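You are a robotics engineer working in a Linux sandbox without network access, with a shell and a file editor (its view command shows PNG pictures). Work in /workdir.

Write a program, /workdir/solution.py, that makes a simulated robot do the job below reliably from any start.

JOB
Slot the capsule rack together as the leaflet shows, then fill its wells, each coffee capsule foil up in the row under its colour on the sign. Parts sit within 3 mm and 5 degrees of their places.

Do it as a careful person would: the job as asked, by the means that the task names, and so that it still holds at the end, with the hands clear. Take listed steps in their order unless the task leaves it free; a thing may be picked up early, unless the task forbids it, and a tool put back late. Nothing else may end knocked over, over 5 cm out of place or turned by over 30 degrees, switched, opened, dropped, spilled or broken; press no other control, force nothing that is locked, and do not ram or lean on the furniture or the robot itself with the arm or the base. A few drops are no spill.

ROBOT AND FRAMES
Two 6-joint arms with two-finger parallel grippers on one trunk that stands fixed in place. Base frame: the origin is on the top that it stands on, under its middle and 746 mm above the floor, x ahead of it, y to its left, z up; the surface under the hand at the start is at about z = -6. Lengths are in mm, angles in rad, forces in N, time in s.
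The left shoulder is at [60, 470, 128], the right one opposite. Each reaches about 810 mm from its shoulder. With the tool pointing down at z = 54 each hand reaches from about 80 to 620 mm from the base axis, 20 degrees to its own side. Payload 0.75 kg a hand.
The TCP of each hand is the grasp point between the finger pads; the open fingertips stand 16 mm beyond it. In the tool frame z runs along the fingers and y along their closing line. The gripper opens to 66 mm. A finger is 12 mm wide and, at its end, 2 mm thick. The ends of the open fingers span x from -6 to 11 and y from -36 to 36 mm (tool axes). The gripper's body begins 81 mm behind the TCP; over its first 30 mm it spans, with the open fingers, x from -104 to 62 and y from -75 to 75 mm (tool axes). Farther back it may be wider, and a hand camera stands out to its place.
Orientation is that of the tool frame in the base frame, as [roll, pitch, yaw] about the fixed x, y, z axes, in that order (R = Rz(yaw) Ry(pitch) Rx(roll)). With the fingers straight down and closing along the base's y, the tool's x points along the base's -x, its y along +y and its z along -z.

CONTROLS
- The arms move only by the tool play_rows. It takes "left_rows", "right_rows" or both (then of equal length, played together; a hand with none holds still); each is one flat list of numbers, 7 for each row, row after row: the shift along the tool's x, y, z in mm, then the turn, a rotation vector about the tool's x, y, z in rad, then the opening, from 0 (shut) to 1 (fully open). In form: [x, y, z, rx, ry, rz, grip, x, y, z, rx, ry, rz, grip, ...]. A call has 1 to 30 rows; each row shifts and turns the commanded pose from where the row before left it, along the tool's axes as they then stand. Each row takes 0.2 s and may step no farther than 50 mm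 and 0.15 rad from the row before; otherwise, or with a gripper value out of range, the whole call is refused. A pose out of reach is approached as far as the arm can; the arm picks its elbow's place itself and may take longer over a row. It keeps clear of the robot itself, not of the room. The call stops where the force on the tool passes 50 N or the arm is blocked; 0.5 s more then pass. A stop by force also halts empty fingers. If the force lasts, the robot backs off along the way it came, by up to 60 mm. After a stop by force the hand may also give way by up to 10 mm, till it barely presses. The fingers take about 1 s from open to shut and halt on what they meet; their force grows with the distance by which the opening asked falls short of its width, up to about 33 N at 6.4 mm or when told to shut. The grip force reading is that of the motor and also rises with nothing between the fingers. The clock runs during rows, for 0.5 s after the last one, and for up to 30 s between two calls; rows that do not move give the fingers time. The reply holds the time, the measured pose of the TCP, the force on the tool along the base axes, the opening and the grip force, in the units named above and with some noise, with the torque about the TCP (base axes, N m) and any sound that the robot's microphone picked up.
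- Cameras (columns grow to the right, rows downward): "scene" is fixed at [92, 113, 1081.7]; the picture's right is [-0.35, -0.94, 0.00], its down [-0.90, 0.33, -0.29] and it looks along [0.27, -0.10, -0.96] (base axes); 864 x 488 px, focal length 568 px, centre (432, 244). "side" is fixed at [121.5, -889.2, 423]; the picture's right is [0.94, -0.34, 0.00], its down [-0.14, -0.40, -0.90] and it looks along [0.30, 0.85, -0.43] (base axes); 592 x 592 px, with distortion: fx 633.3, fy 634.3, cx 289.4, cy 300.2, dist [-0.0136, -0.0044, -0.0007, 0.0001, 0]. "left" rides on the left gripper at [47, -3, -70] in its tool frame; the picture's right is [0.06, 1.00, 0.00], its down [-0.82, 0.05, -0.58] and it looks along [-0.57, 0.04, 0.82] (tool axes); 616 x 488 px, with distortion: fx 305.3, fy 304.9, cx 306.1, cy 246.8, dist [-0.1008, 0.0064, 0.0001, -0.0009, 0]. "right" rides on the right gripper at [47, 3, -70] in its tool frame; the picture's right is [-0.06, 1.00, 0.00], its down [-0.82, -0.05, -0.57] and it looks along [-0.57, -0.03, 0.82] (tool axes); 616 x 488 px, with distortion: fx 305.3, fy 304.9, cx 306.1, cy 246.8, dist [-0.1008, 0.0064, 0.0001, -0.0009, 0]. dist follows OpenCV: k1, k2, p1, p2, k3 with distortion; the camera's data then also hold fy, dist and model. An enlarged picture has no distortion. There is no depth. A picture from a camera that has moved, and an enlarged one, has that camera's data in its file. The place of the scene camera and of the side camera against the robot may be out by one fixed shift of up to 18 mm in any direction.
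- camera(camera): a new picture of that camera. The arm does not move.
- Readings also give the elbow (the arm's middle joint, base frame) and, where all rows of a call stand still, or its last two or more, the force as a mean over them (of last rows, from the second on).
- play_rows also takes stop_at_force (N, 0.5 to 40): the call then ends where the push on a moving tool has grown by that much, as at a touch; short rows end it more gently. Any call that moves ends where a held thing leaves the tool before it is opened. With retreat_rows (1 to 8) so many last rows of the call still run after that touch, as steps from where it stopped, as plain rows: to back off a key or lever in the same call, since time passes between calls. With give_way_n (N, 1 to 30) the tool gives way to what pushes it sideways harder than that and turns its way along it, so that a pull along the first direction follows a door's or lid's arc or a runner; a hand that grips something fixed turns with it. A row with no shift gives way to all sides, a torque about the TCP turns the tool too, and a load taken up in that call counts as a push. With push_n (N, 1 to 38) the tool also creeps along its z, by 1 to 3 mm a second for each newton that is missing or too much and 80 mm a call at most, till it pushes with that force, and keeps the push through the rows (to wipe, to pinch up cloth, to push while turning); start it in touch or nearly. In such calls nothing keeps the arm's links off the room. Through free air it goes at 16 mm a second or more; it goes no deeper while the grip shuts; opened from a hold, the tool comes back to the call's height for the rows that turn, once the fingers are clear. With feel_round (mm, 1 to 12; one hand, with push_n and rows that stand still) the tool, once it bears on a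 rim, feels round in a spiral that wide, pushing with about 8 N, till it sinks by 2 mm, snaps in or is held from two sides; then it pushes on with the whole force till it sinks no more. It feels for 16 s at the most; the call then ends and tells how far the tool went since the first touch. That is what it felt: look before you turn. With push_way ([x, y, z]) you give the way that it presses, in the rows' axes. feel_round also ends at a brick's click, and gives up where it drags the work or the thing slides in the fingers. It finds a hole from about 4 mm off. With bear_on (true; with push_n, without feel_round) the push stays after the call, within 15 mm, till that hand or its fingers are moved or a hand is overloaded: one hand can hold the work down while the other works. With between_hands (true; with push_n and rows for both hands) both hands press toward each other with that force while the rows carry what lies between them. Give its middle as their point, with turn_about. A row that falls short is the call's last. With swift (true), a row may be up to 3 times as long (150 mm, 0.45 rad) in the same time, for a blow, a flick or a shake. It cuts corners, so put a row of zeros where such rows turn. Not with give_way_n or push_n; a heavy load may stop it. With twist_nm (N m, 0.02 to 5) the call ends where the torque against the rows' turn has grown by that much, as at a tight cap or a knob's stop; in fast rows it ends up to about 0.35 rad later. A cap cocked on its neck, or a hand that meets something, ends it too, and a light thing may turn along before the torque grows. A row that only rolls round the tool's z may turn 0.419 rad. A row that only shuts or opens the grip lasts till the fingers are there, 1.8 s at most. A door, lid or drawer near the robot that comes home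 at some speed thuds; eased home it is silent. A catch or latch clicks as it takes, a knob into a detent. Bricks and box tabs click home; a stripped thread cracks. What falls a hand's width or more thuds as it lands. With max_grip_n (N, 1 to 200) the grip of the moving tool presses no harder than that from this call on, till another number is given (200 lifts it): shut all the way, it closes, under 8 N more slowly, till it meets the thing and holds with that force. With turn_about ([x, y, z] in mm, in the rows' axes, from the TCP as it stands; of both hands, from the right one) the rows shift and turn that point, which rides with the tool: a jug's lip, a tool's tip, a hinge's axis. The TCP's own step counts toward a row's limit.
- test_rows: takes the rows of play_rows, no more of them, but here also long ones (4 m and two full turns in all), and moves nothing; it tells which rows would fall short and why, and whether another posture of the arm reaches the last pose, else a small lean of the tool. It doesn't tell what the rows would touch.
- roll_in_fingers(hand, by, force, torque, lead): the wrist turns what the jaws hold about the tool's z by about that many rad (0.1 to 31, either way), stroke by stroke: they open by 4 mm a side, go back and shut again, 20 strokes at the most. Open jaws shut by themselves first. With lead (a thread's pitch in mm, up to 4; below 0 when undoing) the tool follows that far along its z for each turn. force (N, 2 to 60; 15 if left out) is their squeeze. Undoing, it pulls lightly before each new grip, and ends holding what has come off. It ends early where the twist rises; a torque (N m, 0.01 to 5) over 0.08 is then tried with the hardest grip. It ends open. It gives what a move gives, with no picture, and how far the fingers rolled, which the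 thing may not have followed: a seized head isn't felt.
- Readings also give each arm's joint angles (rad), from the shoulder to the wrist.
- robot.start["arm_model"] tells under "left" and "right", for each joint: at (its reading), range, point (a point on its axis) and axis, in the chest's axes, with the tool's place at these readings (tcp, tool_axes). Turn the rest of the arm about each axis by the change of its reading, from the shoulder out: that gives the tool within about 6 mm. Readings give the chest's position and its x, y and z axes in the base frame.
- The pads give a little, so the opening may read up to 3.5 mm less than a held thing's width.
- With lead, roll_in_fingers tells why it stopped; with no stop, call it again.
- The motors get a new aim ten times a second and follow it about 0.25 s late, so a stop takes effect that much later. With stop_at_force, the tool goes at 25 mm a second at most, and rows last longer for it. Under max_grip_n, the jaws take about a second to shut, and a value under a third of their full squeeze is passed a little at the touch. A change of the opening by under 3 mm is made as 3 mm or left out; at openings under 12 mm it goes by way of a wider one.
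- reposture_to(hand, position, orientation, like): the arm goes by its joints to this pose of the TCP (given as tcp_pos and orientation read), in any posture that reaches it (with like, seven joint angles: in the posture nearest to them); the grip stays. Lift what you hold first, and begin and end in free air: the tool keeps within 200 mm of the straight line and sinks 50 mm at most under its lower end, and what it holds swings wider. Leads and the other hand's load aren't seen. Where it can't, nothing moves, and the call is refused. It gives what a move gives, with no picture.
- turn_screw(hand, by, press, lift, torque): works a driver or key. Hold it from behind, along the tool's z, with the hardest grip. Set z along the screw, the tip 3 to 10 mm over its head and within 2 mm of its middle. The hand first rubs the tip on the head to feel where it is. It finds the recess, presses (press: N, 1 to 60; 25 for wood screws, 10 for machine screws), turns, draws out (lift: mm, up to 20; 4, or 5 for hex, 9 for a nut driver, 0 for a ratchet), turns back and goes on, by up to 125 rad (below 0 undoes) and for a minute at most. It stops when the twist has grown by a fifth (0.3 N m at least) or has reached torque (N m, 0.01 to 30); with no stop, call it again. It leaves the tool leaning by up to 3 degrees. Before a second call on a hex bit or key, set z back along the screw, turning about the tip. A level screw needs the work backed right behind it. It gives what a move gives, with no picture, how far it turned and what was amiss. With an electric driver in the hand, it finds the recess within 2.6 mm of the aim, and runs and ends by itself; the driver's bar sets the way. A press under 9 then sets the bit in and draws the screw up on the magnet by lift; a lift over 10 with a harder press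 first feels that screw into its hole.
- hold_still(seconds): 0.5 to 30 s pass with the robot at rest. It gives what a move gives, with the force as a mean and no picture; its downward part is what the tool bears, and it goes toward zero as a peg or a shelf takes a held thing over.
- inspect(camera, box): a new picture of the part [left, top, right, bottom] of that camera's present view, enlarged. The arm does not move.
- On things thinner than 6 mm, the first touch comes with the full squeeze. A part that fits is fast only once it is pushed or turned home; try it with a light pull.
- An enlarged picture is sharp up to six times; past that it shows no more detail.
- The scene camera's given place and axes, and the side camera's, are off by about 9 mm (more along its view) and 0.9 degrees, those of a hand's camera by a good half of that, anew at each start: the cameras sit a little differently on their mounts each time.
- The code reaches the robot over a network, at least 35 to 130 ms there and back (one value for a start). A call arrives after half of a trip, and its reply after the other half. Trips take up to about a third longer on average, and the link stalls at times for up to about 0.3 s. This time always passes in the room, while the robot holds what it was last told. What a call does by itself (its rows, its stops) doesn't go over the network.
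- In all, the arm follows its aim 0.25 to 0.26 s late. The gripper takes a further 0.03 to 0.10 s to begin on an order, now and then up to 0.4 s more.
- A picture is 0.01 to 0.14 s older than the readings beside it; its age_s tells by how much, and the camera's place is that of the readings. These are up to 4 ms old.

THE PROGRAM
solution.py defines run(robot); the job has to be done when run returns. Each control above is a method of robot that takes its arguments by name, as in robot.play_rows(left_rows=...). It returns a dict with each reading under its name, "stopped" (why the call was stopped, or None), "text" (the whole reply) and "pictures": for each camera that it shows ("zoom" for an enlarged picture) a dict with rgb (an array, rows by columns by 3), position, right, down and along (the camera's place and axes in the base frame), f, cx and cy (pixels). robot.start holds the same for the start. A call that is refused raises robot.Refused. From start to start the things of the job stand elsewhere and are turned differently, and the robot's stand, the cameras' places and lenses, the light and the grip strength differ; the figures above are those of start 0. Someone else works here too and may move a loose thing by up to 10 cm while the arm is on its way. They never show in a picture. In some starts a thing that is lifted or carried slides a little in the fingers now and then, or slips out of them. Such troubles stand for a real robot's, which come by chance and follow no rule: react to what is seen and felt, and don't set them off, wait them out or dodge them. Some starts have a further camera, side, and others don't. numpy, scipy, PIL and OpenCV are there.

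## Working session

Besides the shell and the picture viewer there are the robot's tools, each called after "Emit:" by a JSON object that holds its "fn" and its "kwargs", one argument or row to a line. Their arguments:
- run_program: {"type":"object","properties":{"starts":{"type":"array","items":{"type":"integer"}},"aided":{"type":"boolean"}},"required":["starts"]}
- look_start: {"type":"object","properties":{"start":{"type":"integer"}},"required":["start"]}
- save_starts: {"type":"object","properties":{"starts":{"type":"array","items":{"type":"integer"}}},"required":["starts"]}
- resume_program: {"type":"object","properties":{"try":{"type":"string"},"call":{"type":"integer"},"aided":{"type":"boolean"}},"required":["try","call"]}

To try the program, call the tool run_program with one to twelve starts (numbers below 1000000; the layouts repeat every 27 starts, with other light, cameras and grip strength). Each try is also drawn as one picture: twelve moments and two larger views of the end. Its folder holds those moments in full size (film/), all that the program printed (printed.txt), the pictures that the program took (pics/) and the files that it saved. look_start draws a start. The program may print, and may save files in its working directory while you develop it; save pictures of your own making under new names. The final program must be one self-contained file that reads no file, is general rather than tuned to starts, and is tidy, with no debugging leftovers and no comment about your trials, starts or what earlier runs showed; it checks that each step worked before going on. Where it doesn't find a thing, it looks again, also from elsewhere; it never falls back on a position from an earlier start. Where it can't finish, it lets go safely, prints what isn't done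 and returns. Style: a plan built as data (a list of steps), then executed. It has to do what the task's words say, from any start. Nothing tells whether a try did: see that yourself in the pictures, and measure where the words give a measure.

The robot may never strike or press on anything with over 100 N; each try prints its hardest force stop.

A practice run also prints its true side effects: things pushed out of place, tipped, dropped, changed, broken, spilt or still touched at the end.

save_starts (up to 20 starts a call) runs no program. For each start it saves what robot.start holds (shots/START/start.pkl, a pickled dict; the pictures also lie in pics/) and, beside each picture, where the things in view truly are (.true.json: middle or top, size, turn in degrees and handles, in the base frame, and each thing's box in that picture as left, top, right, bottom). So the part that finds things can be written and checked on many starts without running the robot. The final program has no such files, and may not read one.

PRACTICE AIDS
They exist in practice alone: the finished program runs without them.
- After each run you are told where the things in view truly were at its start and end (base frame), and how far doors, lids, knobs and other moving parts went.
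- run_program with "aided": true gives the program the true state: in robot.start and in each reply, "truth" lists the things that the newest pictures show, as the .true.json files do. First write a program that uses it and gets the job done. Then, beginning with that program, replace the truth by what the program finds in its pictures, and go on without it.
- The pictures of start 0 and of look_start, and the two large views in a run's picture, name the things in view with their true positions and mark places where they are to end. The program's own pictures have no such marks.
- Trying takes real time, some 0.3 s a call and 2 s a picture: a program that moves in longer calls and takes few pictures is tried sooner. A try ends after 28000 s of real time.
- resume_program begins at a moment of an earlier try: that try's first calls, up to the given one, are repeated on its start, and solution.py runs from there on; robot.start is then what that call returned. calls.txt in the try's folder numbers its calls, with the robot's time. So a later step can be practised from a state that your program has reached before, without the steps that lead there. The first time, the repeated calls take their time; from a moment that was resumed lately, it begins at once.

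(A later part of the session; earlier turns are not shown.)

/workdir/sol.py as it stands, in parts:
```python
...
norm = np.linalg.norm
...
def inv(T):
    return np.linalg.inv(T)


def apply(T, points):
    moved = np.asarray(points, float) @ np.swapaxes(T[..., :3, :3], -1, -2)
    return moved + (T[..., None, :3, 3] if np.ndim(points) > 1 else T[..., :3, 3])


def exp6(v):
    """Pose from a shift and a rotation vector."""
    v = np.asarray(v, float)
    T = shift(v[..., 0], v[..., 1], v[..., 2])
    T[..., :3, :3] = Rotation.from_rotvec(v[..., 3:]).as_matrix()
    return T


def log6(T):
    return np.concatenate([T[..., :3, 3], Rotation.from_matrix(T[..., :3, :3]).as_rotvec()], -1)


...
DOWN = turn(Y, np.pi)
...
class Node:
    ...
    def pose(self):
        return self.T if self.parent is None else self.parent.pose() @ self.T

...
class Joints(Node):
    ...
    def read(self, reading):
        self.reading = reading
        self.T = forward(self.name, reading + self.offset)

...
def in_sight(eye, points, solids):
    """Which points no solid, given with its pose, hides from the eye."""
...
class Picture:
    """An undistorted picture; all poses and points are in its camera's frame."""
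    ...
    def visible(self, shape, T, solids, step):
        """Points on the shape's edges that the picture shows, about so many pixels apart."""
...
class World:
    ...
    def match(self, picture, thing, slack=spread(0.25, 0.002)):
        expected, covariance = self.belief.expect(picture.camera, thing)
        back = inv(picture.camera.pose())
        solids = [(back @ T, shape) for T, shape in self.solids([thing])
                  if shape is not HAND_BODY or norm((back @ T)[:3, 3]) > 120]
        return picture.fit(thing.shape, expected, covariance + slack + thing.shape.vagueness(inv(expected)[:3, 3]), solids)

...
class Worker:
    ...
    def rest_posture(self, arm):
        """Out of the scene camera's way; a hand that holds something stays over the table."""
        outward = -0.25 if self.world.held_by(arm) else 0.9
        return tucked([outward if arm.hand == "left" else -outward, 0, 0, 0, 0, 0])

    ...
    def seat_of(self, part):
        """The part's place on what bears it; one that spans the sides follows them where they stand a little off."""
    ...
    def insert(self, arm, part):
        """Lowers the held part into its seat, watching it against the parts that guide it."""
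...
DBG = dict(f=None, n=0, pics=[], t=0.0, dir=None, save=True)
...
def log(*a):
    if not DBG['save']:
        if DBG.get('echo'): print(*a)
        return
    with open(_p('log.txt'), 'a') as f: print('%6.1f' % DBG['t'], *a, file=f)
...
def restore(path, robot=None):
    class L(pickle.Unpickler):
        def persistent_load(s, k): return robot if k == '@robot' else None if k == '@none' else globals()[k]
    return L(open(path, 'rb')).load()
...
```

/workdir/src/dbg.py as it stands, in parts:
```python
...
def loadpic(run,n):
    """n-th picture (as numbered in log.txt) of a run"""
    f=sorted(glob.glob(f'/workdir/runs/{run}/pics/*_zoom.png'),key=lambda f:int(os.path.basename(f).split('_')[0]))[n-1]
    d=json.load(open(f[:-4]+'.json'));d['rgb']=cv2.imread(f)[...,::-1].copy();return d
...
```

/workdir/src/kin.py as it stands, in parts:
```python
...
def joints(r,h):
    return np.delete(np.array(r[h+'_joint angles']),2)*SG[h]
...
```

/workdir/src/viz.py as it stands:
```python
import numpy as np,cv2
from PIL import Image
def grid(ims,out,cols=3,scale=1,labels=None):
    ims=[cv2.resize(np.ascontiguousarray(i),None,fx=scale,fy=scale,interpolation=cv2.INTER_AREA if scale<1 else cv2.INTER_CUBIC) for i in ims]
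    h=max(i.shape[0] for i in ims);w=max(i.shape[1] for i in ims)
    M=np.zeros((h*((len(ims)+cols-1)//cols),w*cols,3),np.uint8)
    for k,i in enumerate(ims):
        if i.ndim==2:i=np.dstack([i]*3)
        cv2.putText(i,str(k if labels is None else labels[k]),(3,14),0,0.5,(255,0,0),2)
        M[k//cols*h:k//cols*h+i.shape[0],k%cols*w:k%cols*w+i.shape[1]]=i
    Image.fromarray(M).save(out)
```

```bash
cd /workdir && grep -n "=====" runs/022_start228/log.txt | sed -n 13,16p; awk '/===== 13_0/,/===== 14_0/' runs/022_start228/log.txt | cut -c1-170; ls /workdir; ls /tmp/*.png | head -30
```

```text
618: 592.9 ===== 12_0 reading the sign cpu 38 calls 460
621: 596.7 ===== 13_0 capsule 1 of the top shelf cpu 38 calls 462
665: 656.2 ===== 14_0 capsule 2 of the top shelf cpu 43 calls 501
705: 693.4 ===== 15_0 capsule 3 of the top shelf cpu 46 calls 534
 596.7 ===== 13_0 capsule 1 of the top shelf cpu 38 calls 462
 596.7 PICK left purple capsule 4 [   -6.3     1.7    18.2  -137.  -1041.   -237.4] at [372.3 -98.2  16.3]
 610.7    present {'teal capsule 2': [84, 92], 'teal capsule 3': [91, 87], 'teal capsule 4': [90, 69]}
 610.7      #234 left purple capsule 4 0.70/109 [ -0.8  -0.7  -0.3  -2.8   3.  -10.2] 1
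 612.6      #235 left purple capsule 4 0.77/141 [-1.2  0.5  0.5 -1.6 -2.2  2.5] 0
 615.3    steer 2 [ -0.1   0.1   0.9   3.8 -13.2   0.3]
 617.7    steer 1 [ 0.5 -0.3 -0.3  2.9 -0.3 -2.2]
 617.7    grip 0 -> 42.0 7.7 None
 627.4      #236 left purple capsule 4 0.73/169 [ -5.6   1.5   0.9 -16.5 -41.7   3.1] 4
 627.4    in hand [-0.2  0.3  1.8 -3.  15.4  3.3] 42.0
 627.4 INSERT left purple capsule 4
 635.4      #237 left purple capsule 4 0.78/160 [ -4.7   1.2   0.4 -10.5 -32.    0.9] 3
 635.4    in hand [-0.7  0.3  2.8 -3.1 24.4  4.1] 42.0
 635.4      #238 scene foot 0.67/137 [-0.1 -0.1  0.1  0.3  0.4 -1.2] 0
 635.4      #238 scene shelf 1 0.89/170 [-0.2  0.4 -0.   0.6 -0.4 -0.4] 1
 635.4      #238 scene purple capsule 4 0.95/24 [ -0.5  -3.3 -11.2  -2.8  50.9  11.6] 2
 635.4      #239 left shelf 1 0.57/98 [-0.2  0.4  0.2 -0.6  4.5  2.2] 2
 635.4      #239 left purple capsule 4 0.93/48 [-0.5  0.2 -0.5  4.5 -5.9  1.6] 1
 635.4    off [ 3.2 -1.7 92.4  8.9  1.2 -2.1]
 640.3      #240 scene foot 0.64/133 [-0.  -0.   0.1  0.2  0.3 -1. ] 0
 640.3      #240 scene shelf 1 0.87/183 [-0.   0.2 -0.1  1.1 -1.1 -1.5] 1
 640.3      #240 scene purple capsule 4 0.99/26 [ -1.7   4.2  14.7   1.1 -29.3 -12.4] 1
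 640.3      #241 left shelf 1 0.78/323 [ 0.  -0.4 -0.1 -4.1 -1.2 -0.1] 1
 640.3      #241 left purple capsule 4 0.67/35 [-0.6  0.2 -0.1 -6.1  3.4  2.3] 0
 640.3    off [ 4.6 -0.1 16.8  2.5 -3.3 -5.9]
 642.3    steer 2 [ 0.2  0.2 -0.4 -4.7  9.9 43.7]
 643.2    dip [  0.5  -0.3   8.6   1.9 -11.5 -42.7]
 644.0      #242 left purple capsule 4 0.70/80 [  2.7  -0.6  -0.8  17.4 107.3   2.2] 5
 644.0    in hand [ -1.5   0.3   3.   -3.7 -15.2   6.5] 42.0
 644.0    rub 1 [ 4.3 -0.7  7.   2.4 21.8  1.8] proud -1.6
 651.1      #243 left purple capsule 4 0.70/79 [  0.8  -0.   -0.8  20.6 165.8 -13.4] 8
 651.1    in hand [ -1.5   0.    2.2 -15.5 -74.5   4.8] 42.0
 651.1    rub 30 [ 3.5 -0.3  4.9  4.3 56.8 -6.5] proud -2.9
 652.3      #244 scene foot 0.65/134 [-0.1 -0.   0.1  0.2  0.3 -1. ] 0
 652.3      #244 scene shelf 1 0.83/186 [ 1.3 -0.8 -0.2  4.2 -1.   2.3] 13
 652.3      #245 left shelf 1 0.69/303 [ 0.8 -0.2  0.8 -5.5  0.5  1.1] 5
 652.3      #245 left purple capsule 4 0.80/31 [  1.8  -0.4   0.    9.3 126.1  -7.5] 5
 652.3    off [ 2.9 -1.5  3.2  2.3 31.7 -2.3]
 652.3    grip 52 -> 52.1 0.1 None
 656.2      #246 scene foot 0.65/137 [-0.   0.   0.1  0.2  0.3 -1. ] 0
 656.2      #246 scene shelf 1 0.88/224 [-0.5 -0.3  0.   1.9 -0.8  3.3] 5
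 656.2      #247 left shelf 1 0.69/289 [-1.  -0.2 -0.1  1.5  1.4 -1.5] 5
 656.2      #247 left purple capsule 4 0.51/54 [   6.5   -2.7   -0.7  -66.3 -151.8    0.8] 15
 656.2    off [  0.8  -1.3   1.   -7.8 -11.4   0.6]
 656.2 ===== 14_0 capsule 2 of the top shelf cpu 43 calls 501
build.py
e1.py
e2.py
e3.py
ed.py
fin
ins
lg
mock.py
mont.py
opt.json
p
p_011
p_015
p_017
p_019
p_021
pics
rec
runs
sh
shots
slides.py
sol.py
solution.py
src
start0
t1.py
t10.py
t11.py
t12.py
t13.py
t14.py
t15.py
t16.py
t17.py
t18.py
t19.py
t2.py
t20.py
t21.py
t22.py
t23.py
t24.py
t25.py
t26.py
t27.py
t28.py
t29.py
t3.py
t30.py
t31.py
t32.py
t4.py
t40.py
t41.py
t42.py
t43.py
t5.py
t50.py
t51.py
t52.py
t53.py
t54.py
t55.py
t56.py
t57.py
t58.py
t6.py
t7.py
t8.py
tr.py
v
/tmp/a.png
```

```bash
cd /workdir && ls pics | head; ls runs | head -30; ls runs/022_start228/film; ls runs/001*/ runs/001*/pics | head -40; cat runs/022_start228/printed.txt | head
```

```text
003_start2
004_start2
005_start16
005_start3
006_start3
007_start12
007_start29
007_start3
007_start35
007_start6
007_start9
008_start3
009_start3
010_start3
011_start0
011_start1
011_start12
011_start2
011_start20
011_start3
011_start5
011_start9
012_start2
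013_start2
014_start2
015_start11
015_start13
015_start16
015_start19
015_start4
00_0s.png
01_44s.png
02_97s.png
03_171s.png
04_251s.png
05_352s.png
06_495s.png
07_685s.png
08_893s.png
09_1106s.png
10_1299s.png
11_1508s.png
The rack is built and filled.ls: cannot access 'runs/001*/': No such file or directory
ls: cannot access 'runs/001*/pics': No such file or directory
```

View /workdir/runs/022_start228/film.png

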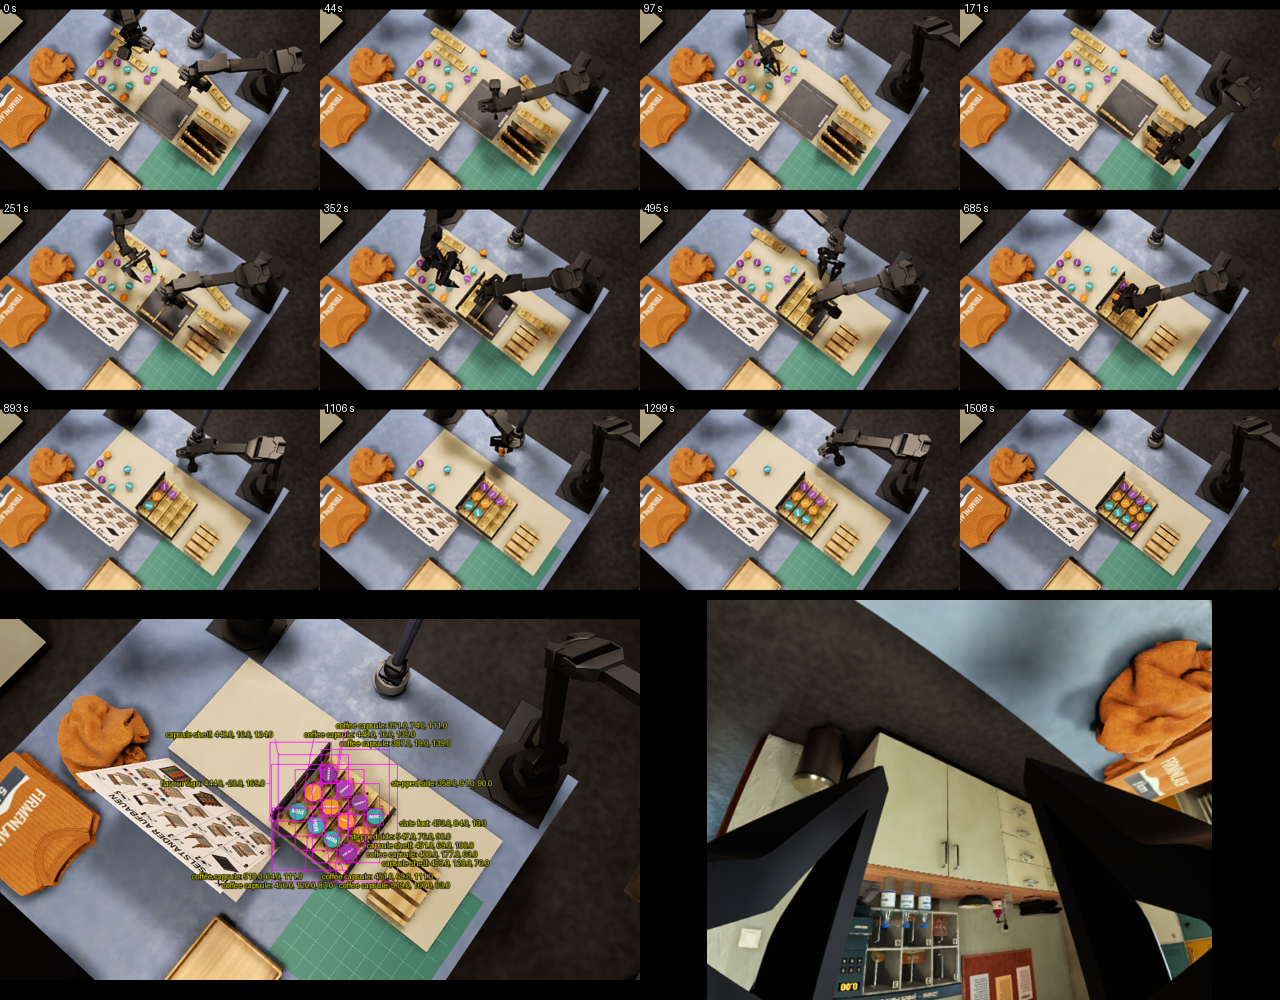

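```bash
cd /workdir && ls runs/003_start2/ runs/003_start2/pics | head -30; ls runs/004_start2/pics | head; ls /tmp/*.jpg /tmp/*.png 2>/dev/null; ls shots | head -30; ls shots/0; cat src/dbg.py; grep -n "sign" runs/022_start228/log.txt | tail -5
```

```text
runs/003_start2/:
calls.txt
film
film.png
pics
printed.txt
solution.py

runs/003_start2/pics:
000_left.json
000_left.png
000_right.json
000_right.png
000_scene.json
000_scene.png
000_side.json
000_side.png
001_zoom.json
001_zoom.png
002_zoom.json
002_zoom.png
003_zoom.json
003_zoom.png
004_zoom.json
004_zoom.png
005_zoom.json
005_zoom.png
006_zoom.json
006_zoom.png
007_zoom.json
000_left.json
000_left.png
000_right.json
000_right.png
000_scene.json
000_scene.png
000_side.json
000_side.png
072_left.json
072_left.png
/tmp/a.png
0
1
10
11
12
13
14
15
16
17
18
19
2
20
21
22
23
24
25
26
27
28
29
3
30
31
32
33
34
35
pics
start.pkl
import sys;sys.path[:0]=['/workdir','/workdir/src']
import os;os.environ['OPENBLAS_NUM_THREADS']='1'
import pickle,time
from sol import *
from viz import grid
np.set_printoptions(precision=2,suppress=True,linewidth=170)
U=np.array([1,1,1,1e3,1e3,1e3])
def campose(p):
    T=shift(*p['position']);u,_,v=np.linalg.svd(np.column_stack([p['right'],p['down'],p['along']]));T[:3,:3]=u@v;return T
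def paint(img,pic,shape,T,solids=(),col=(0,255,0),k=1):
    P,_,_=pic.visible(shape,T,solids,3/k)
    for u in (pic.pixels(apply(T,P))*k).astype(int): img[u[1],u[0]]=col
    return img
def data(s,r='007'): return pickle.load(open(f'/workdir/runs/{r}_start{s}/data.pkl','rb'))
def shapefit(model,g,views,sigs=(4,3,2,1.5,1,1,.7,.7),prior=3.0):
    """views: dict(pic,T,cov,solids)"""
    g=np.array(g,float);g0=g.copy()
    for sig in sigs:
        sh=model(g);ds=[model(g+0.01*e) for e in np.eye(len(g))]
        H=np.eye(len(g))/prior**2;b=(g0-g)/prior**2
        for v in views:
            pic=v['pic'];v.setdefault('T0',v['T']);so=v.get('solids',())
            f=pic.refine(sh,v['T'],v['T0'],v['cov'],so);v['T']=f.T;v['score']=f.score
            if not f.count: continue
            eye=inv(f.T)[:3,3];E=sh.edges_from(eye);dE=np.array([(d.edges_from(eye)-E)/.01 for d in ds])
            P,A,e=pic.visible(sh,f.T,so,5);t=(norm(P-E[e,0],axis=1)/norm(E[e,1]-E[e,0],axis=1))[:,None]
            u,n,J=pic.linearise(f.T,P,A);J=np.einsum('ni,nij->nj',n,J);r,q=pic.nearest_edges(u,n,sig)
            Jg=np.einsum('nj,gnj->ng',J[:,:3],dE[:,e,0]*(1-t)+dE[:,e,1]*t)
            w=q/edge_variance(u,n,e,norm(J[:,:3],axis=1))/(1+(r/sig)**2)**2
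            Ai=np.linalg.inv((J.T*w)@J+np.linalg.inv(v['cov']));C=(Jg.T*w)@J
            H+=(Jg.T*w)@Jg-C@Ai@C.T;b+=(Jg.T*w)@r-C@Ai@((J.T*w)@r-np.linalg.inv(v['cov'])@log6(inv(v['T0'])@f.T))
        g=g+np.linalg.solve(H,b)
    return g,np.sqrt(np.diag(np.linalg.inv(H))),np.array([v['score'] for v in views])
def truths(S):
    TR={}
    for t in S['truth']: TR.setdefault(t['name'],[]).append(shift(*t['centre'])@turn(Z,np.radians(t['yaw'])))
    return TR
def own(h,w=66): return [(inv(HAND_CAMERA[h]),fingers(w)[0]),(inv(HAND_CAMERA[h]),fingers(max(w-10,0))[0])]
import json,glob
def loadpic(run,n):
    """n-th picture (as numbered in log.txt) of a run"""
    f=sorted(glob.glob(f'/workdir/runs/{run}/pics/*_zoom.png'),key=lambda f:int(os.path.basename(f).split('_')[0]))[n-1]
    d=json.load(open(f[:-4]+'.json'));d['rgb']=cv2.imread(f)[...,::-1].copy();return d
def sheet(run,ns,cols=3,w=432,out='/tmp/a.png'):
    ims=[]
    for n in ns:
        r,k=(run,n) if isinstance(n,int) else n
        im=cv2.imread(f'/workdir/runs/{r}/o/{k:03d}.jpg');im=cv2.resize(im,(w,int(w*im.shape[0]/im.shape[1])),interpolation=cv2.INTER_AREA)
        c=np.zeros((int(w*.8),w,3),np.uint8);c[:im.shape[0]]=im[:c.shape[0]];cv2.putText(c,str(k) if r==run else f'{r[9:]}:{k}',(3,16),0,.6,(0,255,255),2);ims.append(c)
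    while len(ims)%cols: ims.append(ims[0]*0)
    cv2.imwrite(out,np.vstack([np.hstack(ims[i:i+cols]) for i in range(0,len(ims),cols)]))
def loadtrace(run):
    f=open(f'/workdir/runs/{run}/trace.pkl','rb');L=[]
    while True:
        try:L.append(pickle.load(f))
        except EOFError:return L
def forces(run,lo=0,hi=1e9,thr=22):
    for t,h,tg,b,q,lead,ways,free,n,load,w,F in loadtrace(run):
        if lo<=t<=hi and (norm(F)>thr or (free and abs(q-tg).max()>.03)):print('%.1f'%t,h,'free' if free else 'contact','err',((q-tg)*1e3).round(),'F',F,'tcp',forward(h,q)[:3,3].round())
333: 319.5      #130 left sign 0.76/217 [-0.3  0.2 -0.2 -0.4 -1.5  2. ] 2
618: 592.9 ===== 12_0 reading the sign cpu 38 calls 460
619: 596.7      #231 left sign 0.89/315 [ 1.3 -0.  -0.3  2.3  0.4 -3.2] 4
620: 596.7 sign ['purple', 'orange', 'teal']
1242:1507.7      #479 scene sign 0.93/196 [ 0.5 -0.1  0.1 -0.3  0.4 -1.9] 2
```

```bash
cd /workdir && python - <<'E'
import cv2,glob,numpy as np
fs=sorted(glob.glob('runs/003_start2/pics/*_zoom.png'));print(len(fs))
ims=[cv2.resize(cv2.imread(f),(320,181)) for f in fs]
for i,im in enumerate(ims):cv2.putText(im,str(i+1),(3,20),0,.7,(0,0,255),2)
while len(ims)%4:ims.append(ims[0]*0)
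cv2.imwrite('/tmp/a.png',np.vstack([np.hstack(ims[i:i+4]) for i in range(0,len(ims),4)]))
E
```

```text
7
```

View /tmp/a.png

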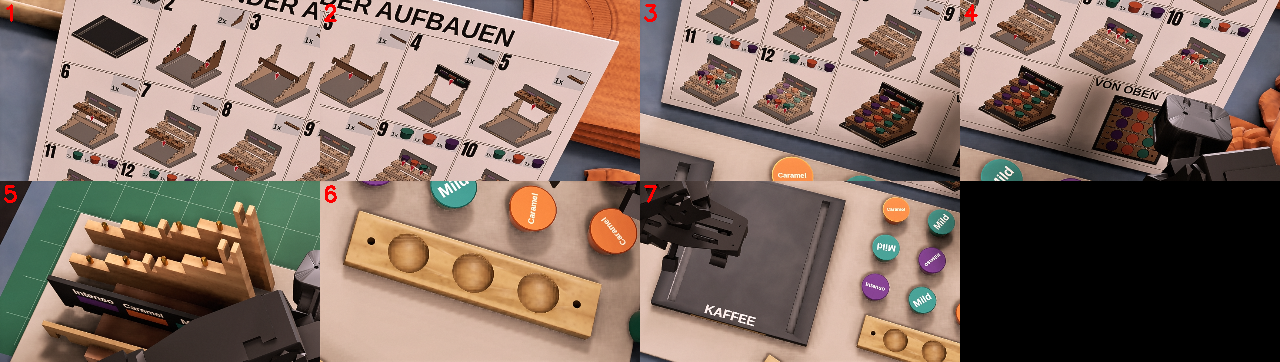

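```bash
cd /workdir && python - <<'E'
import cv2,glob,numpy as np,sys
sys.path.insert(0,'src')
from dbg import *
fs=sorted(glob.glob('runs/003_start2/pics/*_zoom.png'))
ims=[cv2.resize(cv2.imread(f),(720,407)) for f in (fs[0],fs[1],fs[3])]+[cv2.resize(loadpic('022_start228',479)['rgb'][...,::-1],(720,407))]
cv2.imwrite('/tmp/a.png',np.vstack([np.hstack(ims[i:i+2]) for i in range(0,len(ims),2)]))
E
tail -32 runs/022_start228/log.txt | cut -c1-150
```

```text
1494.6    rub 1 [  0.9  -2.3   1.3  -7.9 -15.7  -0.7] proud -7.4
1495.8      #474 scene foot 0.45/137 [-0.1 -0.1  0.   0.2  0.2 -0.2] 0
1495.8      #474 scene shelf 3 0.89/80 [-0.   0.1  0.  -0.2 -1.1 -0.1] 0
1495.8      #475 left shelf 3 0.80/69 [-0.   0.   0.1  4.2  1.7  0.4] 1
1495.8      #475 left teal capsule 3 0.94/40 [ -0.2   0.    0.2  -3.2  17.5 -11.2] 0
1495.8    off [-0.5 -2.4 -2.6 -5.7 12.9 -3.1]
1495.8    grip 52 -> 52.1 0.0 None
1499.9      #476 scene foot 0.46/132 [-0.1 -0.1  0.   0.2  0.2 -0.2] 0
1499.9      #476 scene shelf 3 0.89/85 [-0.   0.   0.  -0.1 -0.7 -0.1] 0
1499.9      #477 left shelf 3 0.73/100 [ 0.  -0.2  0.1 -0.3  0.1  1.2] 0
1499.9      #477 left teal capsule 3 0.86/78 [ -0.1  -2.4  -4.8 -34.2 -23.5 -18.1] 3
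1499.9    off [-0.2 -1.1 -0.4 -4.6 -0.4 -7.7]
1499.9 ===== 25_0 last look cpu 94 calls 1088
1507.7    present {'foot': [95], 'holder': [65]}
1507.7      #479 scene foot 0.45/145 [ 0.1 -0.2  0.1 -0.1 -0.2 -0.2] 1
1507.7      #479 scene sign 0.93/196 [ 0.5 -0.1  0.1 -0.3  0.4 -1.9] 2
1507.7      #479 scene side 1 0.69/33 [-0.   0.1  0.   1.7 -0.8  2. ] 0
1507.7      #479 scene side 2 0.68/27 [-0.2  0.1 -0.   1.4  0.7  2. ] 1
1507.7      #479 scene shelf 1 0.72/169 [-0.1  0.2 -0.   0.3 -0.8 -0.9] 1
1507.7      #479 scene shelf 2 0.82/164 [-0.  -0.  -0.   0.1  0.7  0.3] 0
1507.7      #479 scene shelf 3 0.96/117 [-0.1  0.  -0.  -0.1 -0.9 -0.5] 0
1507.7      #479 scene shelf 4 0.94/160 [-0.1 -0.  -0.   0.   0.1 -0.1] 0
1507.7      #479 scene purple capsule 1 0.99/46 [ -1.3  -1.1   6.4 -28.1 -10.1  -2.6] 1
1507.7      #479 scene purple capsule 3 0.97/51 [ 2.4  2.3 15.3  9.3  1.1  6.3] 2
1507.7      #479 scene orange capsule 1 0.99/46 [ 1.3  1.   5.3 -9.7 13.4  5.9] 2
1507.7      #479 scene orange capsule 2 0.99/33 [ -1.3  -0.3  -9.7 -18.9  -2.5  -1.2] 0
1507.7      #479 scene orange capsule 3 0.97/48 [ 0.4 -0.6  3.4  3.2 -0.8 -1.2] 1
1507.7      #479 scene orange capsule 4 0.99/52 [  0.6   0.4  -0.4 -11.7  17.4   3.4] 2
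1507.7      #479 scene teal capsule 2 0.95/50 [  0.    2.6 -12.9  -4.8   0.5   8.3] 1
1507.7      #479 scene teal capsule 3 0.99/46 [ -0.1   1.    0.3 -19.6  15.2   0.3] 3
1507.7      #479 scene teal capsule 4 0.98/47 [ 0.3 -1.5 -9.3  7.1 12.3  6.1] 2
1507.7      #480 scene holder 0.69/172 [-0.3 -0.4  0.2 -0.4 -0.2 -1.6] 4
```

View /tmp/a.png

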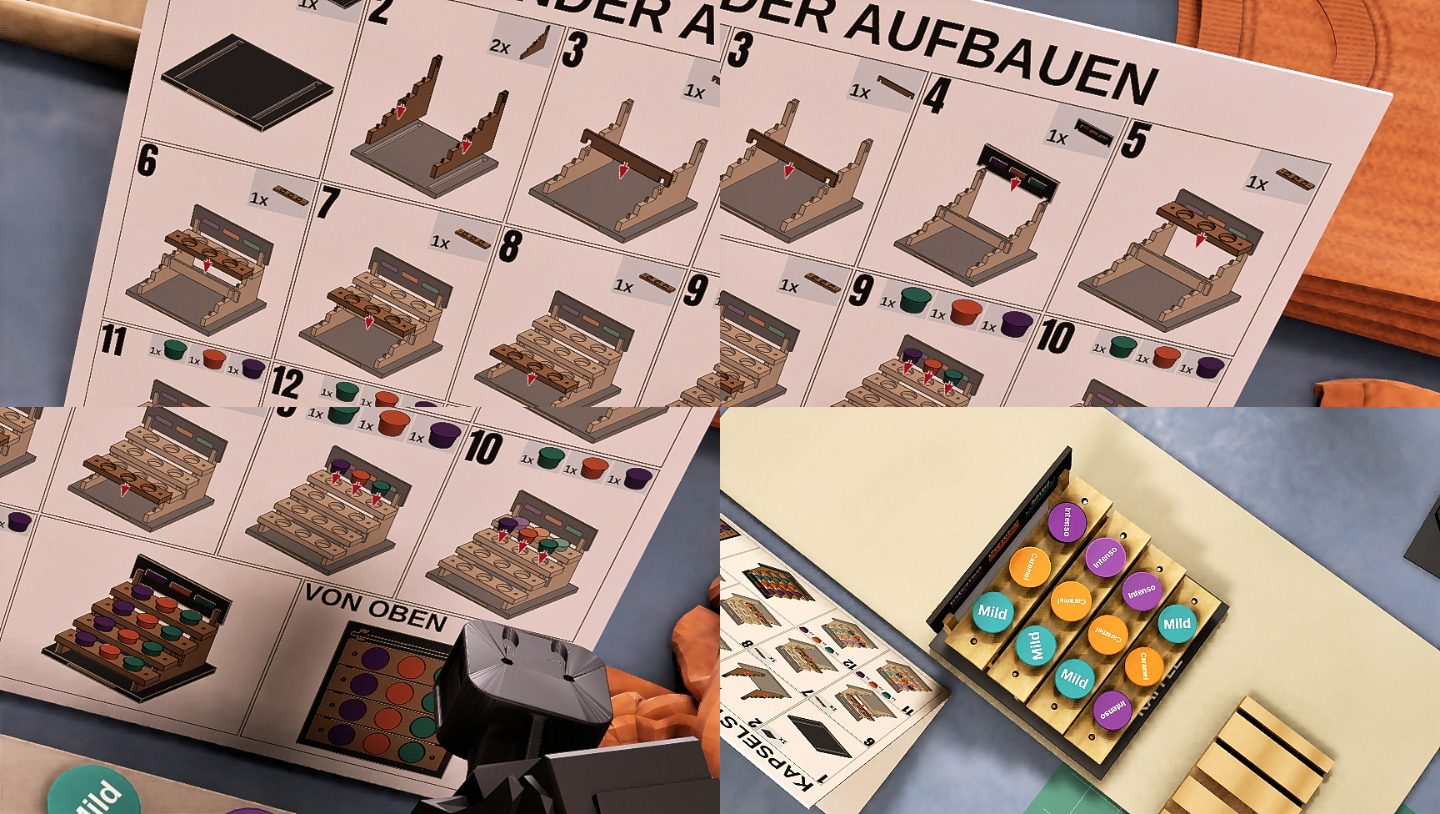

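```bash
cd /workdir && cat > t60.py <<'E'
import sys;sys.path.insert(0,'src')
from dbg import *
import sol; sol.DBG['save']=False
run='022_start228'
wk=restore(f'runs/{run}/s/25_0.pkl')[0];w=wk.world
for a in w.arms: a.joints.read(wk.rest_posture(a)-a.joints.offset)
pic=Picture(w.scene,loadpic(run,479))
for t in w.parts[8:]:
    T=inv(w.scene.pose())@t.pose();back=inv(w.scene.pose())
    P=pic.visible(t.shape,T,[],8)[0]
    hid={o.name:int((~in_sight(np.zeros(3),apply(T,P),[(back@o.pose(),o.shape)])).sum()) for o in w.things if o is not t}
    f=w.match(pic,t)
    print(t.name,log6(inv(wk.seat_of(t))@t.pose())*U,len(P),{k:v for k,v in hid.items() if v},f.count,round(f.score,2), np.sqrt(np.diag(w.belief.P)[t.block])*U)
E
python t60.py
```

```text
purple capsule 1 [  -0.85    0.99   -0.2     8.25   -0.24 2360.73] 47 {} 46 0.99 [ 0.37  0.33  0.61 17.78 17.8  27.24]
purple capsule 2 [    0.5     -1.42    -0.4     -6.66    -6.05 -1318.31] 60 {} 0 0.0 [ 0.35  0.32  0.63 17.86 17.88 26.65]
purple capsule 3 [  -0.37    1.45   -0.06   12.28   -1.21 -511.69] 51 {'shelf 2': 5} 51 0.97 [ 0.35  0.34  0.63 17.89 17.93 27.27]
purple capsule 4 [   -1.04    -1.12     1.     -14.16    -4.65 -1309.01] 50 {'shelf 1': 5} 0 0.0 [ 0.7   0.35  0.31 17.63 17.75 38.65]
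orange capsule 1 [ -0.35  -0.22  -0.14  -6.59  -7.46 512.2 ] 47 {} 46 0.99 [ 0.29  0.29  0.63 17.73 17.63 25.98]
orange capsule 2 [  -0.13    0.95   -0.13    3.18    0.55 2883.81] 53 {} 33 0.99 [ 0.32  0.38  0.6  17.81 17.77 26.74]
orange capsule 3 [  -0.48   -0.11   -0.26   -4.64    7.45 2090.81] 49 {} 48 0.97 [ 0.33  0.33  0.63 17.77 17.8  26.51]
orange capsule 4 [   -0.47     0.52    -0.52    -7.8     13.29 -2102.55] 53 {} 52 0.98 [ 0.36  0.33  0.63 17.84 17.94 27.9 ]
teal capsule 1 [  -0.52   -0.16   -0.19   -2.37   -3.25 2358.5 ] 60 {} 0 0.0 [ 0.38  0.36  0.64 18.13 18.22 27.39]
teal capsule 2 [  -0.18    0.28    0.02  -18.04  -26.5  2338.75] 52 {} 50 0.94 [ 0.32  0.32  0.64 17.33 17.45 26.22]
teal capsule 3 [-0.18 -1.14 -0.44 -4.61 -0.39 -7.7 ] 48 {} 46 0.99 [ 0.31  0.38  0.61 17.83 17.78 26.62]
teal capsule 4 [    0.45    -0.92    -0.03     2.42     1.42 -1306.63] 49 {} 47 0.98 [ 0.64  0.33  0.41 17.67 17.79 32.99]
```

```bash
cd /workdir && ./sh 022_start228 235 236 237 241 242 243 245 247 240 && python - <<'E'
import re,glob,numpy as np
# first in-hand fits of capsules, lean, and outcome
rows=[]
for f in sorted(glob.glob('/workdir/runs/02[12]*/log.txt')):
    t=open(f).read()
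    for blk in re.split(r'\n(?=\s*\d+\.\d PICK)',t)[1:]:
        if 'capsule' not in blk.split('\n')[0] or 'INSERT' not in blk: continue
        blk=blk.split('=====')[0]
        g=np.array(re.findall(r'-?\d+\.\d*',blk.split('\n')[0].split('[')[1].split(']')[0]),float)
        after=blk.split('grip 0')[1]
        fits=re.findall(r'#(\d+) (?:left|right) (\w+) capsule \d (\d\.\d+)/(\d+) \[(.*?)\]',after)
        ih=[np.array(x.split(),float) for x in re.findall(r'in hand \[(.*?)\]',after)]
        pr=[float(x) for x in re.findall(r'proud (-?\d+\.\d)',after)]
        if len(fits)<2 or not pr: continue
        j=[np.array(x[4].split(),float) for x in fits[:2]]
        rows.append((f.split('/')[3],fits[0][0],fits[0][1],round(np.degrees(np.arcsin(min(1,np.hypot(*g[:2])/9)))),np.linalg.norm(j[0][:3]).round(1),np.linalg.norm(j[1][:3]).round(1),ih[1][:3],pr[0],'AGAIN' in after))
print(len(rows))
J=np.array([r[4] for r in rows]);print(np.percentile(J,[25,50,75,90,97]))
P=np.array([r[7] for r in rows]);print(np.histogram(P,np.arange(-10,2)))
for r in rows:
    if r[7]>-3.2 or r[8] or r[4]>4.5:print(*r)
E
```

```text
229
[0.6   0.9   1.4   2.72  4.516]
(array([ 4, 10, 10, 29, 63, 61, 27, 15,  5,  3,  0]), array([-10,  -9,  -8,  -7,  -6,  -5,  -4,  -3,  -2,  -1,   0,   1]))
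021_start213 257 orange 58 0.7 0.3 [-0.2  0.3  1.2] -1.2 True
021_start220 284 orange 48 0.4 4.6 [ 1.5  0.2 -0.4] -1.7 True
021_start220 307 teal 37 1.2 0.4 [0.8 0.1 0.1] -2.5 False
021_start220 337 orange 37 1.4 4.4 [0.8 0.1 0.7] -2.7 False
021_start221 257 teal 26 0.3 1.4 [-0.9 -0.  -0.7] -2.4 True
021_start221 338 orange 16 1.5 3.0 [-2.   0.1 -0.1] -2.5 False
021_start222 280 orange 48 0.6 3.3 [1.1 0.3 0.2] -2.7 False
021_start222 295 teal 46 1.3 0.3 [-0.6 -0.   0.5] -2.5 False
021_start223 263 purple 59 2.2 1.2 [1.1 0.3 0.9] -2.6 False
021_start223 323 orange 37 0.9 3.9 [0.7 0.1 0.3] -2.3 False
021_start223 338 teal 48 0.4 0.3 [-0.6  0.2  1.5] -2.7 False
021_start223 353 purple 47 0.9 0.1 [ 0.6 -0.1  0.8] -2.0 False
022_start226 238 purple 27 0.4 3.0 [-0.1  0.3 -0.5] -2.9 False
022_start227 323 purple 5 0.2 0.1 [ 0.2  0.1 -0.3] -3.0 False
022_start228 236 purple 46 5.9 4.9 [-0.7  0.3  2.8] -1.6 False
022_start228 267 teal 36 5.8 2.6 [-1.5  0.4  1. ] -0.4 False
022_start228 313 orange 37 4.6 3.3 [-1.   0.2  1.7] -8.0 False
022_start228 335 teal 37 5.4 3.6 [-1.   0.   1.3] -9.1 False
022_start228 357 purple 16 5.1 5.3 [-1.5  0.2  0.3] -10.1 False
022_start228 401 teal 37 4.6 3.1 [-1.2  0.2  3.1] -9.5 False
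022_start228 445 orange 16 6.0 4.5 [-1.8  0.1  2.7] -8.2 False
022_start229 287 orange 47 0.4 4.2 [ 0.9 -0.1 -0.7] -3.0 False
022_start230 350 teal 47 0.5 0.5 [0.1 0.2 1.2] -3.0 False
022_start231 322 purple 37 0.8 4.5 [0.5 0.1 0.8] -2.7 False
022_start232 251 orange 36 3.4 3.5 [-1.6 -0.   1.5] -0.2 False
022_start232 313 teal 36 3.7 3.2 [0.1 0.1 0.7] -0.5 True
022_start232 362 purple 5 3.3 2.9 [-0.9  0.1  1.7] -1.5 False
022_start233 325 orange 37 0.7 0.3 [ 0.6 -0.1  1.8] -2.2 False
```

View /tmp/a.png

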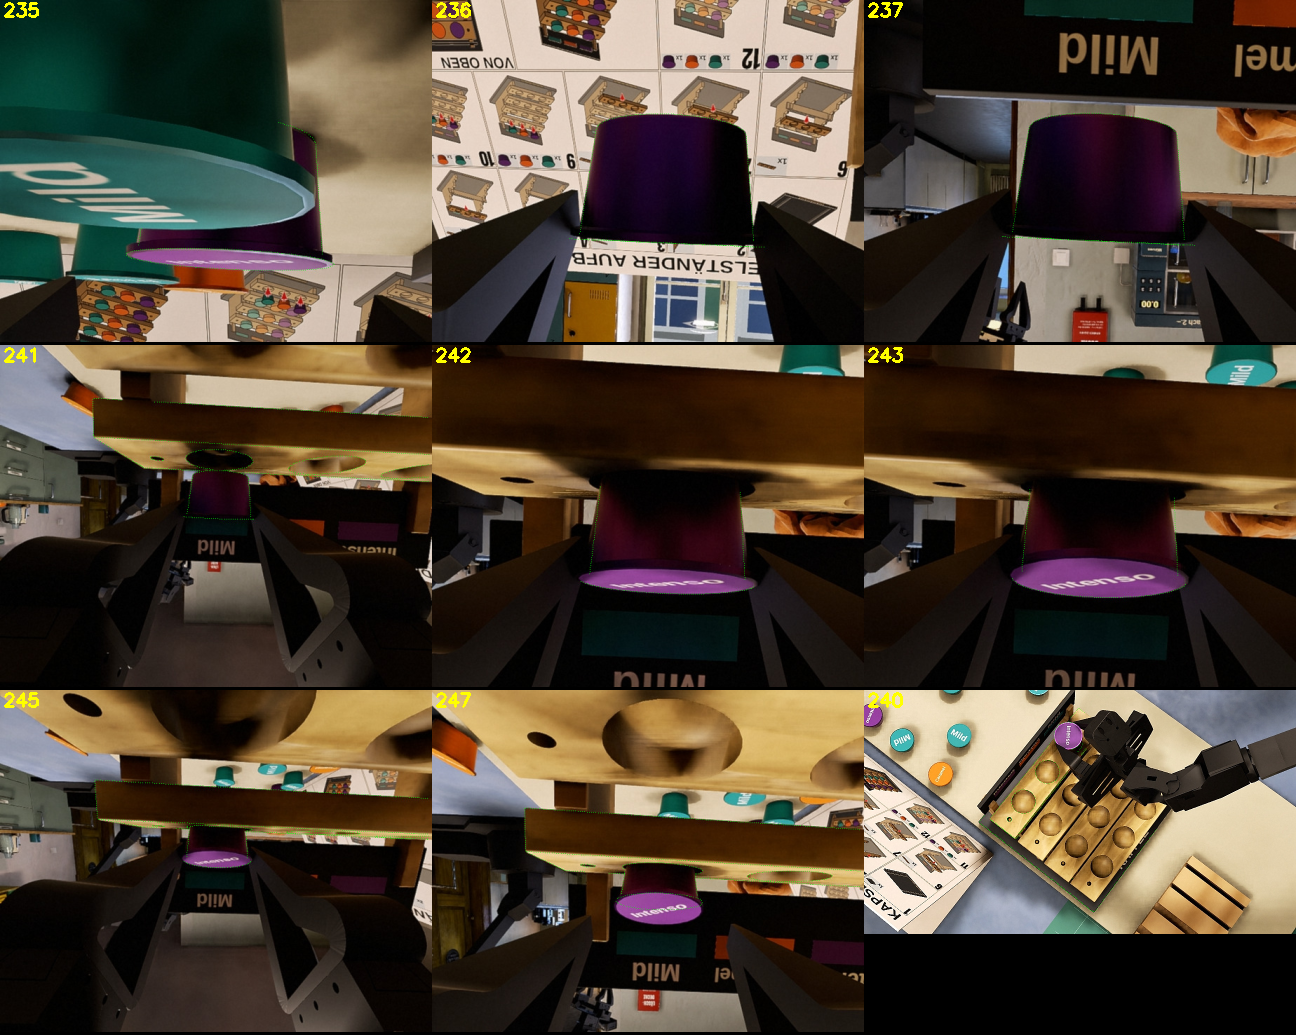

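```bash
cd /workdir && cat > caps <<'E'
#!/usr/bin/env python
# capsule fits, as jumps in the tool's frame
import re,glob,sys;sys.path.insert(0,'/workdir/src')
from dbg import *
np.set_printoptions(precision=1)
for f in sorted(sum((glob.glob(f'/workdir/runs/{r}/log.txt') for r in sys.argv[1:]),[])):
    t=open(f).read();print('==',f.split('/')[3]);print(*[l[7:150] for l in t.split('\n') if ' CAL ' in l][-2:],sep='\n')
    for blk in re.split(r'\n(?=\s*\d+\.\d PICK)',t)[1:]:
        if 'capsule' not in blk.split('\n')[0] or 'INSERT' not in blk: continue
        blk=blk.split('=====')[0];h=blk.split()[2]
        G=exp6(np.array(re.findall(r'-?\d+\.\d*',blk.split('\n')[0].split('[')[1].split(']')[0]),float)/U)@inv(DOWN)
        before,after=blk.split('grip 0')[:2]
        J=lambda s:[np.array(x[4].split(),float)[:3]@G[:3,:3] for x in re.findall(r'#(\d+) (?:left|right) (\w+) capsule \d (\d\.\d+)/(\d+) \[(.*?)\]',s)]
        print(h[0],re.findall(r'#(\d+)',after)[0],'lean %3.0f'%np.degrees(np.arcsin(G[2,0])),after.split()[1],J(before)[-1][::2],'|',*[j[::2] for j in J(after)[:2]],re.findall(r'proud (-?\d+\.\d)',after))
E
chmod +x caps; ./caps 022_start228 022_start232 021_start220
```

```text
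== 021_start220
CAL left [ 13.4  -2.3  -9.8 -44.9  -3.1  35.7] [ 2.5 -0.7 -3.1 -4.5  0.6  0.8] [-1.2  1.1  0.7 -2.3  5.7  0. ]
CAL right [-8.8 -8.6  7.8 16.8 -4.5 -0. ] [ 1.  -2.2 -6.2  9.9 -6.1 -4.5] [ 1.4 -1.1  2.3  2.6  5.6  0. ]
r 224 lean -50 42.0 [ 0.5 -0.9] | [-0.2 -0.3] [0.  0.3] ['-5.1']
r 239 lean -40 42.0 [-0.1 -0. ] | [-0.2  0.4] [0.1 0.1] ['-5.4']
r 254 lean  30 42.0 [-0.3  0.5] | [-0.1  0.4] [-2.3  3.8] ['-5.1']
r 269 lean  40 42.3 [-0.2  0.3] | [-0.2  0.5] [-0.1  0.2] ['-6.0']
r 284 lean  30 42.3 [-0.2  0.6] | [0.1 0.3] [-2.7  3.8] ['-1.7', '-1.8', '-0.3', '-2.5']
r 307 lean  20 42.3 [-0.   0.4] | [-0.   0.3] [-0.3  0.3] ['-2.5']
r 322 lean  10 42.3 [-0.4  0.4] | [-0.3  0.7] [-0.2  0.4] ['-4.2']
r 337 lean  20 42.3 [-0.2  0.2] | [-0.2  0. ] [-2.4  3.7] ['-2.7']
r 352 lean  30 42.0 [-0.1  0.2] | [0.3 0.1] [-2.1  3.5] ['-7.0']
r 367 lean  30 42.0 [-0.2  0.5] | [-0.   0.2] [-0.3  0.1] ['-3.2']
r 382 lean  20 42.0 [0.2 0.4] | [-0.2  0.4] [-0.3  0.3] ['-4.3']
r 397 lean   0 42.0 [-0.1  0.2] | [0.3 0.1] [ 0.2 -0.2] ['-5.0']
== 022_start228
CAL left [ -7.    7.    3.3  12.8 -33.7  64.7] [  0.7  -2.2 -15.2   4.   -2.3  -0.2] [-0.6  3.  -1.2 -0.2 -7.   0. ]
CAL right [-26.7   3.6  -0.6  84.8  -2.6 -61.7] [ 0.6 -4.   3.2 -4.8 -0.9 -2.2] [ 1.1 -1.8  2.6  4.   1.2  0. ]
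l 236 lean -60 42.0 [ 0.2 -1.4] | [ 2.1 -5.5] [ 2.1 -4.4] ['-1.6', '-2.9']
l 252 lean  30 42.2 [-0.1  0.5] | [ 2.1 -3.5] [ 1.4 -2.3] ['-8.4']
l 267 lean -50 42.0 [-0.2  1.5] | [ 2.4 -5.2] [ 1.9 -1.8] ['-0.4', '0.2', '-6.0']
l 291 lean  10 42.0 [ 0.5 -0.9] | [ 0.5 -0.8] [1.6 2. ] ['-9.2']
l 313 lean  20 42.2 [0.2 0.4] | [ 2.9 -3.5] [ 1.8 -2.8] ['-8.0']
l 335 lean  20 42.2 [-0.1  0.6] | [ 3.3 -3.9] [ 1.9 -3. ] ['-9.1']
l 357 lean   0 42.0 [-2.1  3.1] | [ 3.5 -3.6] [ 2.4 -4.7] ['-10.1']
l 379 lean  10 42.0 [-0.2  0.4] | [-0.4  1. ] [ 2.2 -3.3] ['-8.3']
l 401 lean  20 42.0 [0.3 0.5] | [ 2.2 -4. ] [ 1.6 -2.7] ['-9.5']
l 423 lean  10 42.0 [-1.8  3. ] | [ 1.  -1.8] [ 3.2 -5. ] ['-11.4']
l 445 lean   0 42.0 [ 1.  -1.1] | [ 3.3 -5. ] [ 2.6 -3.7] ['-8.2']
l 467 lean   0 42.0 [-2.1  4.2] | [ 3.  -3.4] [ 2.6 -4.4] ['-7.4']
== 022_start232
CAL left [  0.9   0.3  -2.1 -40.9 -59.   31. ] [ 4.1 -5.3  6.4  3.1 -5.  -3.5] [-1.   0.8 -0.1  0.1  1.5  0. ]
CAL right [-11.2  -4.   -0.6  -8.3   2.3  20.3] [  0.7  -5.5 -15.8  -6.2  -5.5  -3.5] [-0.6 -0.8  0.6 -0.2  7.   0. ]
l 236 lean -30 41.9 [-0.3  0.4] | [-0.5  0.2] [0.1 0.3] ['-4.0']
r 251 lean -50 42.2 [-0.1  0.6] | [ 2.1 -2.7] [ 1.7 -3.1] ['-0.2', '-0.5', '-5.2']
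l 268 lean  10 42.2 [ 0.1 -0.2] | [0.1 0.5] [-0.2 -0.3] ['-5.3']
r 283 lean -30 42.2 [-0.2  0.6] | [ 2.3 -3. ] [ 1.3 -2. ] ['-8.1']
r 298 lean  40 41.9 [-0.1  0.1] | [ 2.3 -3. ] [ 0.1 -1.2] ['-8.0']
r 313 lean -50 41.9 [-0.3  0.4] | [ 2.3 -2.9] [ 1.6 -2.8] ['-0.5', '-1.6', '-1.6']
l 347 lean   0 41.9 [-2.3  4.6] | [-1.9  3.4] [ 1.1 -0.4] ['-6.2']
r 362 lean -20 42.2 [-0.3  0.9] | [ 1.9 -2.7] [ 1.5 -2.5] ['-1.5', '-5.7']
r 378 lean  20 41.9 [-0.3  0.5] | [ 2.1 -3.1] [ 1.6 -2.6] ['-8.3']
r 393 lean  30 41.9 [-0.7  1. ] | [ 2.  -2.7] [ 1.6 -2.4] ['-8.5']
r 408 lean -10 41.9 [0.1 0.8] | [ 2.  -2.8] [ 1.3 -2.3] ['-9.0']
r 423 lean  10 42.2 [-0.4  0.8] | [ 1.8 -2.2] [ 1.3 -2.1] ['-8.2']
r 438 lean  20 42.2 [-0.5  1.1] | [ 1.9 -2.3] [ 1.3 -2.1] ['-9.7']
```

```bash
cd /workdir && ./sh 022_start232 377 378 267 268; ./lg 022_start232 0 2000 all | grep -A14 -B1 "#376"
```

```text
1026.7 present {'purple c 2': [], 'orange c 1': [96], 'teal c 2': [90, 87]}
1026.7 #376 right orange c 3 0.93/112 [0.1 0.1 -0.3 13.4 -7.4 -10.] 0
1028.3 #377 right orange c 3 0.93/116 [-0.2 -0.4 -0.6 1.5 -4.1 5.9] 0
1029.3 steer 1 [-0.5 -0.6 0.2 12.6 3.4 1.]
1031.3 steer 1 [0.1 -0.3 -0.5 3.5 -2.7 1.3]
1031.3 grip 0 -> 41.9 6.7 None
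1035.3 #378 right orange c 3 0.93/97 [0.4 1.7 3.6 6.1 -2.2 -0.5] 2
1035.3 in hand [-1.6 0.2 -1.1 -2.9 -9.3 1.3] 41.9
1035.3 INSERT right orange c 3
1040.2 #379 right orange c 3 0.92/95 [-0.3 0.5 3. -6.7 3.1 5.7] 1
1040.2 in hand [-1.8 0.1 -0.7 -5.8 -9.1 2.7] 41.9
1040.2 #380 scene foot 0.84/153 [0. -0.3 0.1 0.2 -0.1 -0.9] 1
1040.2 #380 scene shelf 4 0.85/115 [0.2 0.1 -0.1 -0. -1.9 -0.9] 1
1040.2 #380 scene orange c 3 0.77/15 [2.5 1.2 27.4 -16.4 6.4 -0.1] 1
1040.2 #381 right shelf 4 0.78/115 [0.3 0.1 -0.8 0.8 0.8 -0.] 2
1040.2 #381 right orange c 3 0.97/49 [-0.1 0.2 2.2 -11.1 -12.5 12.5] 1
```

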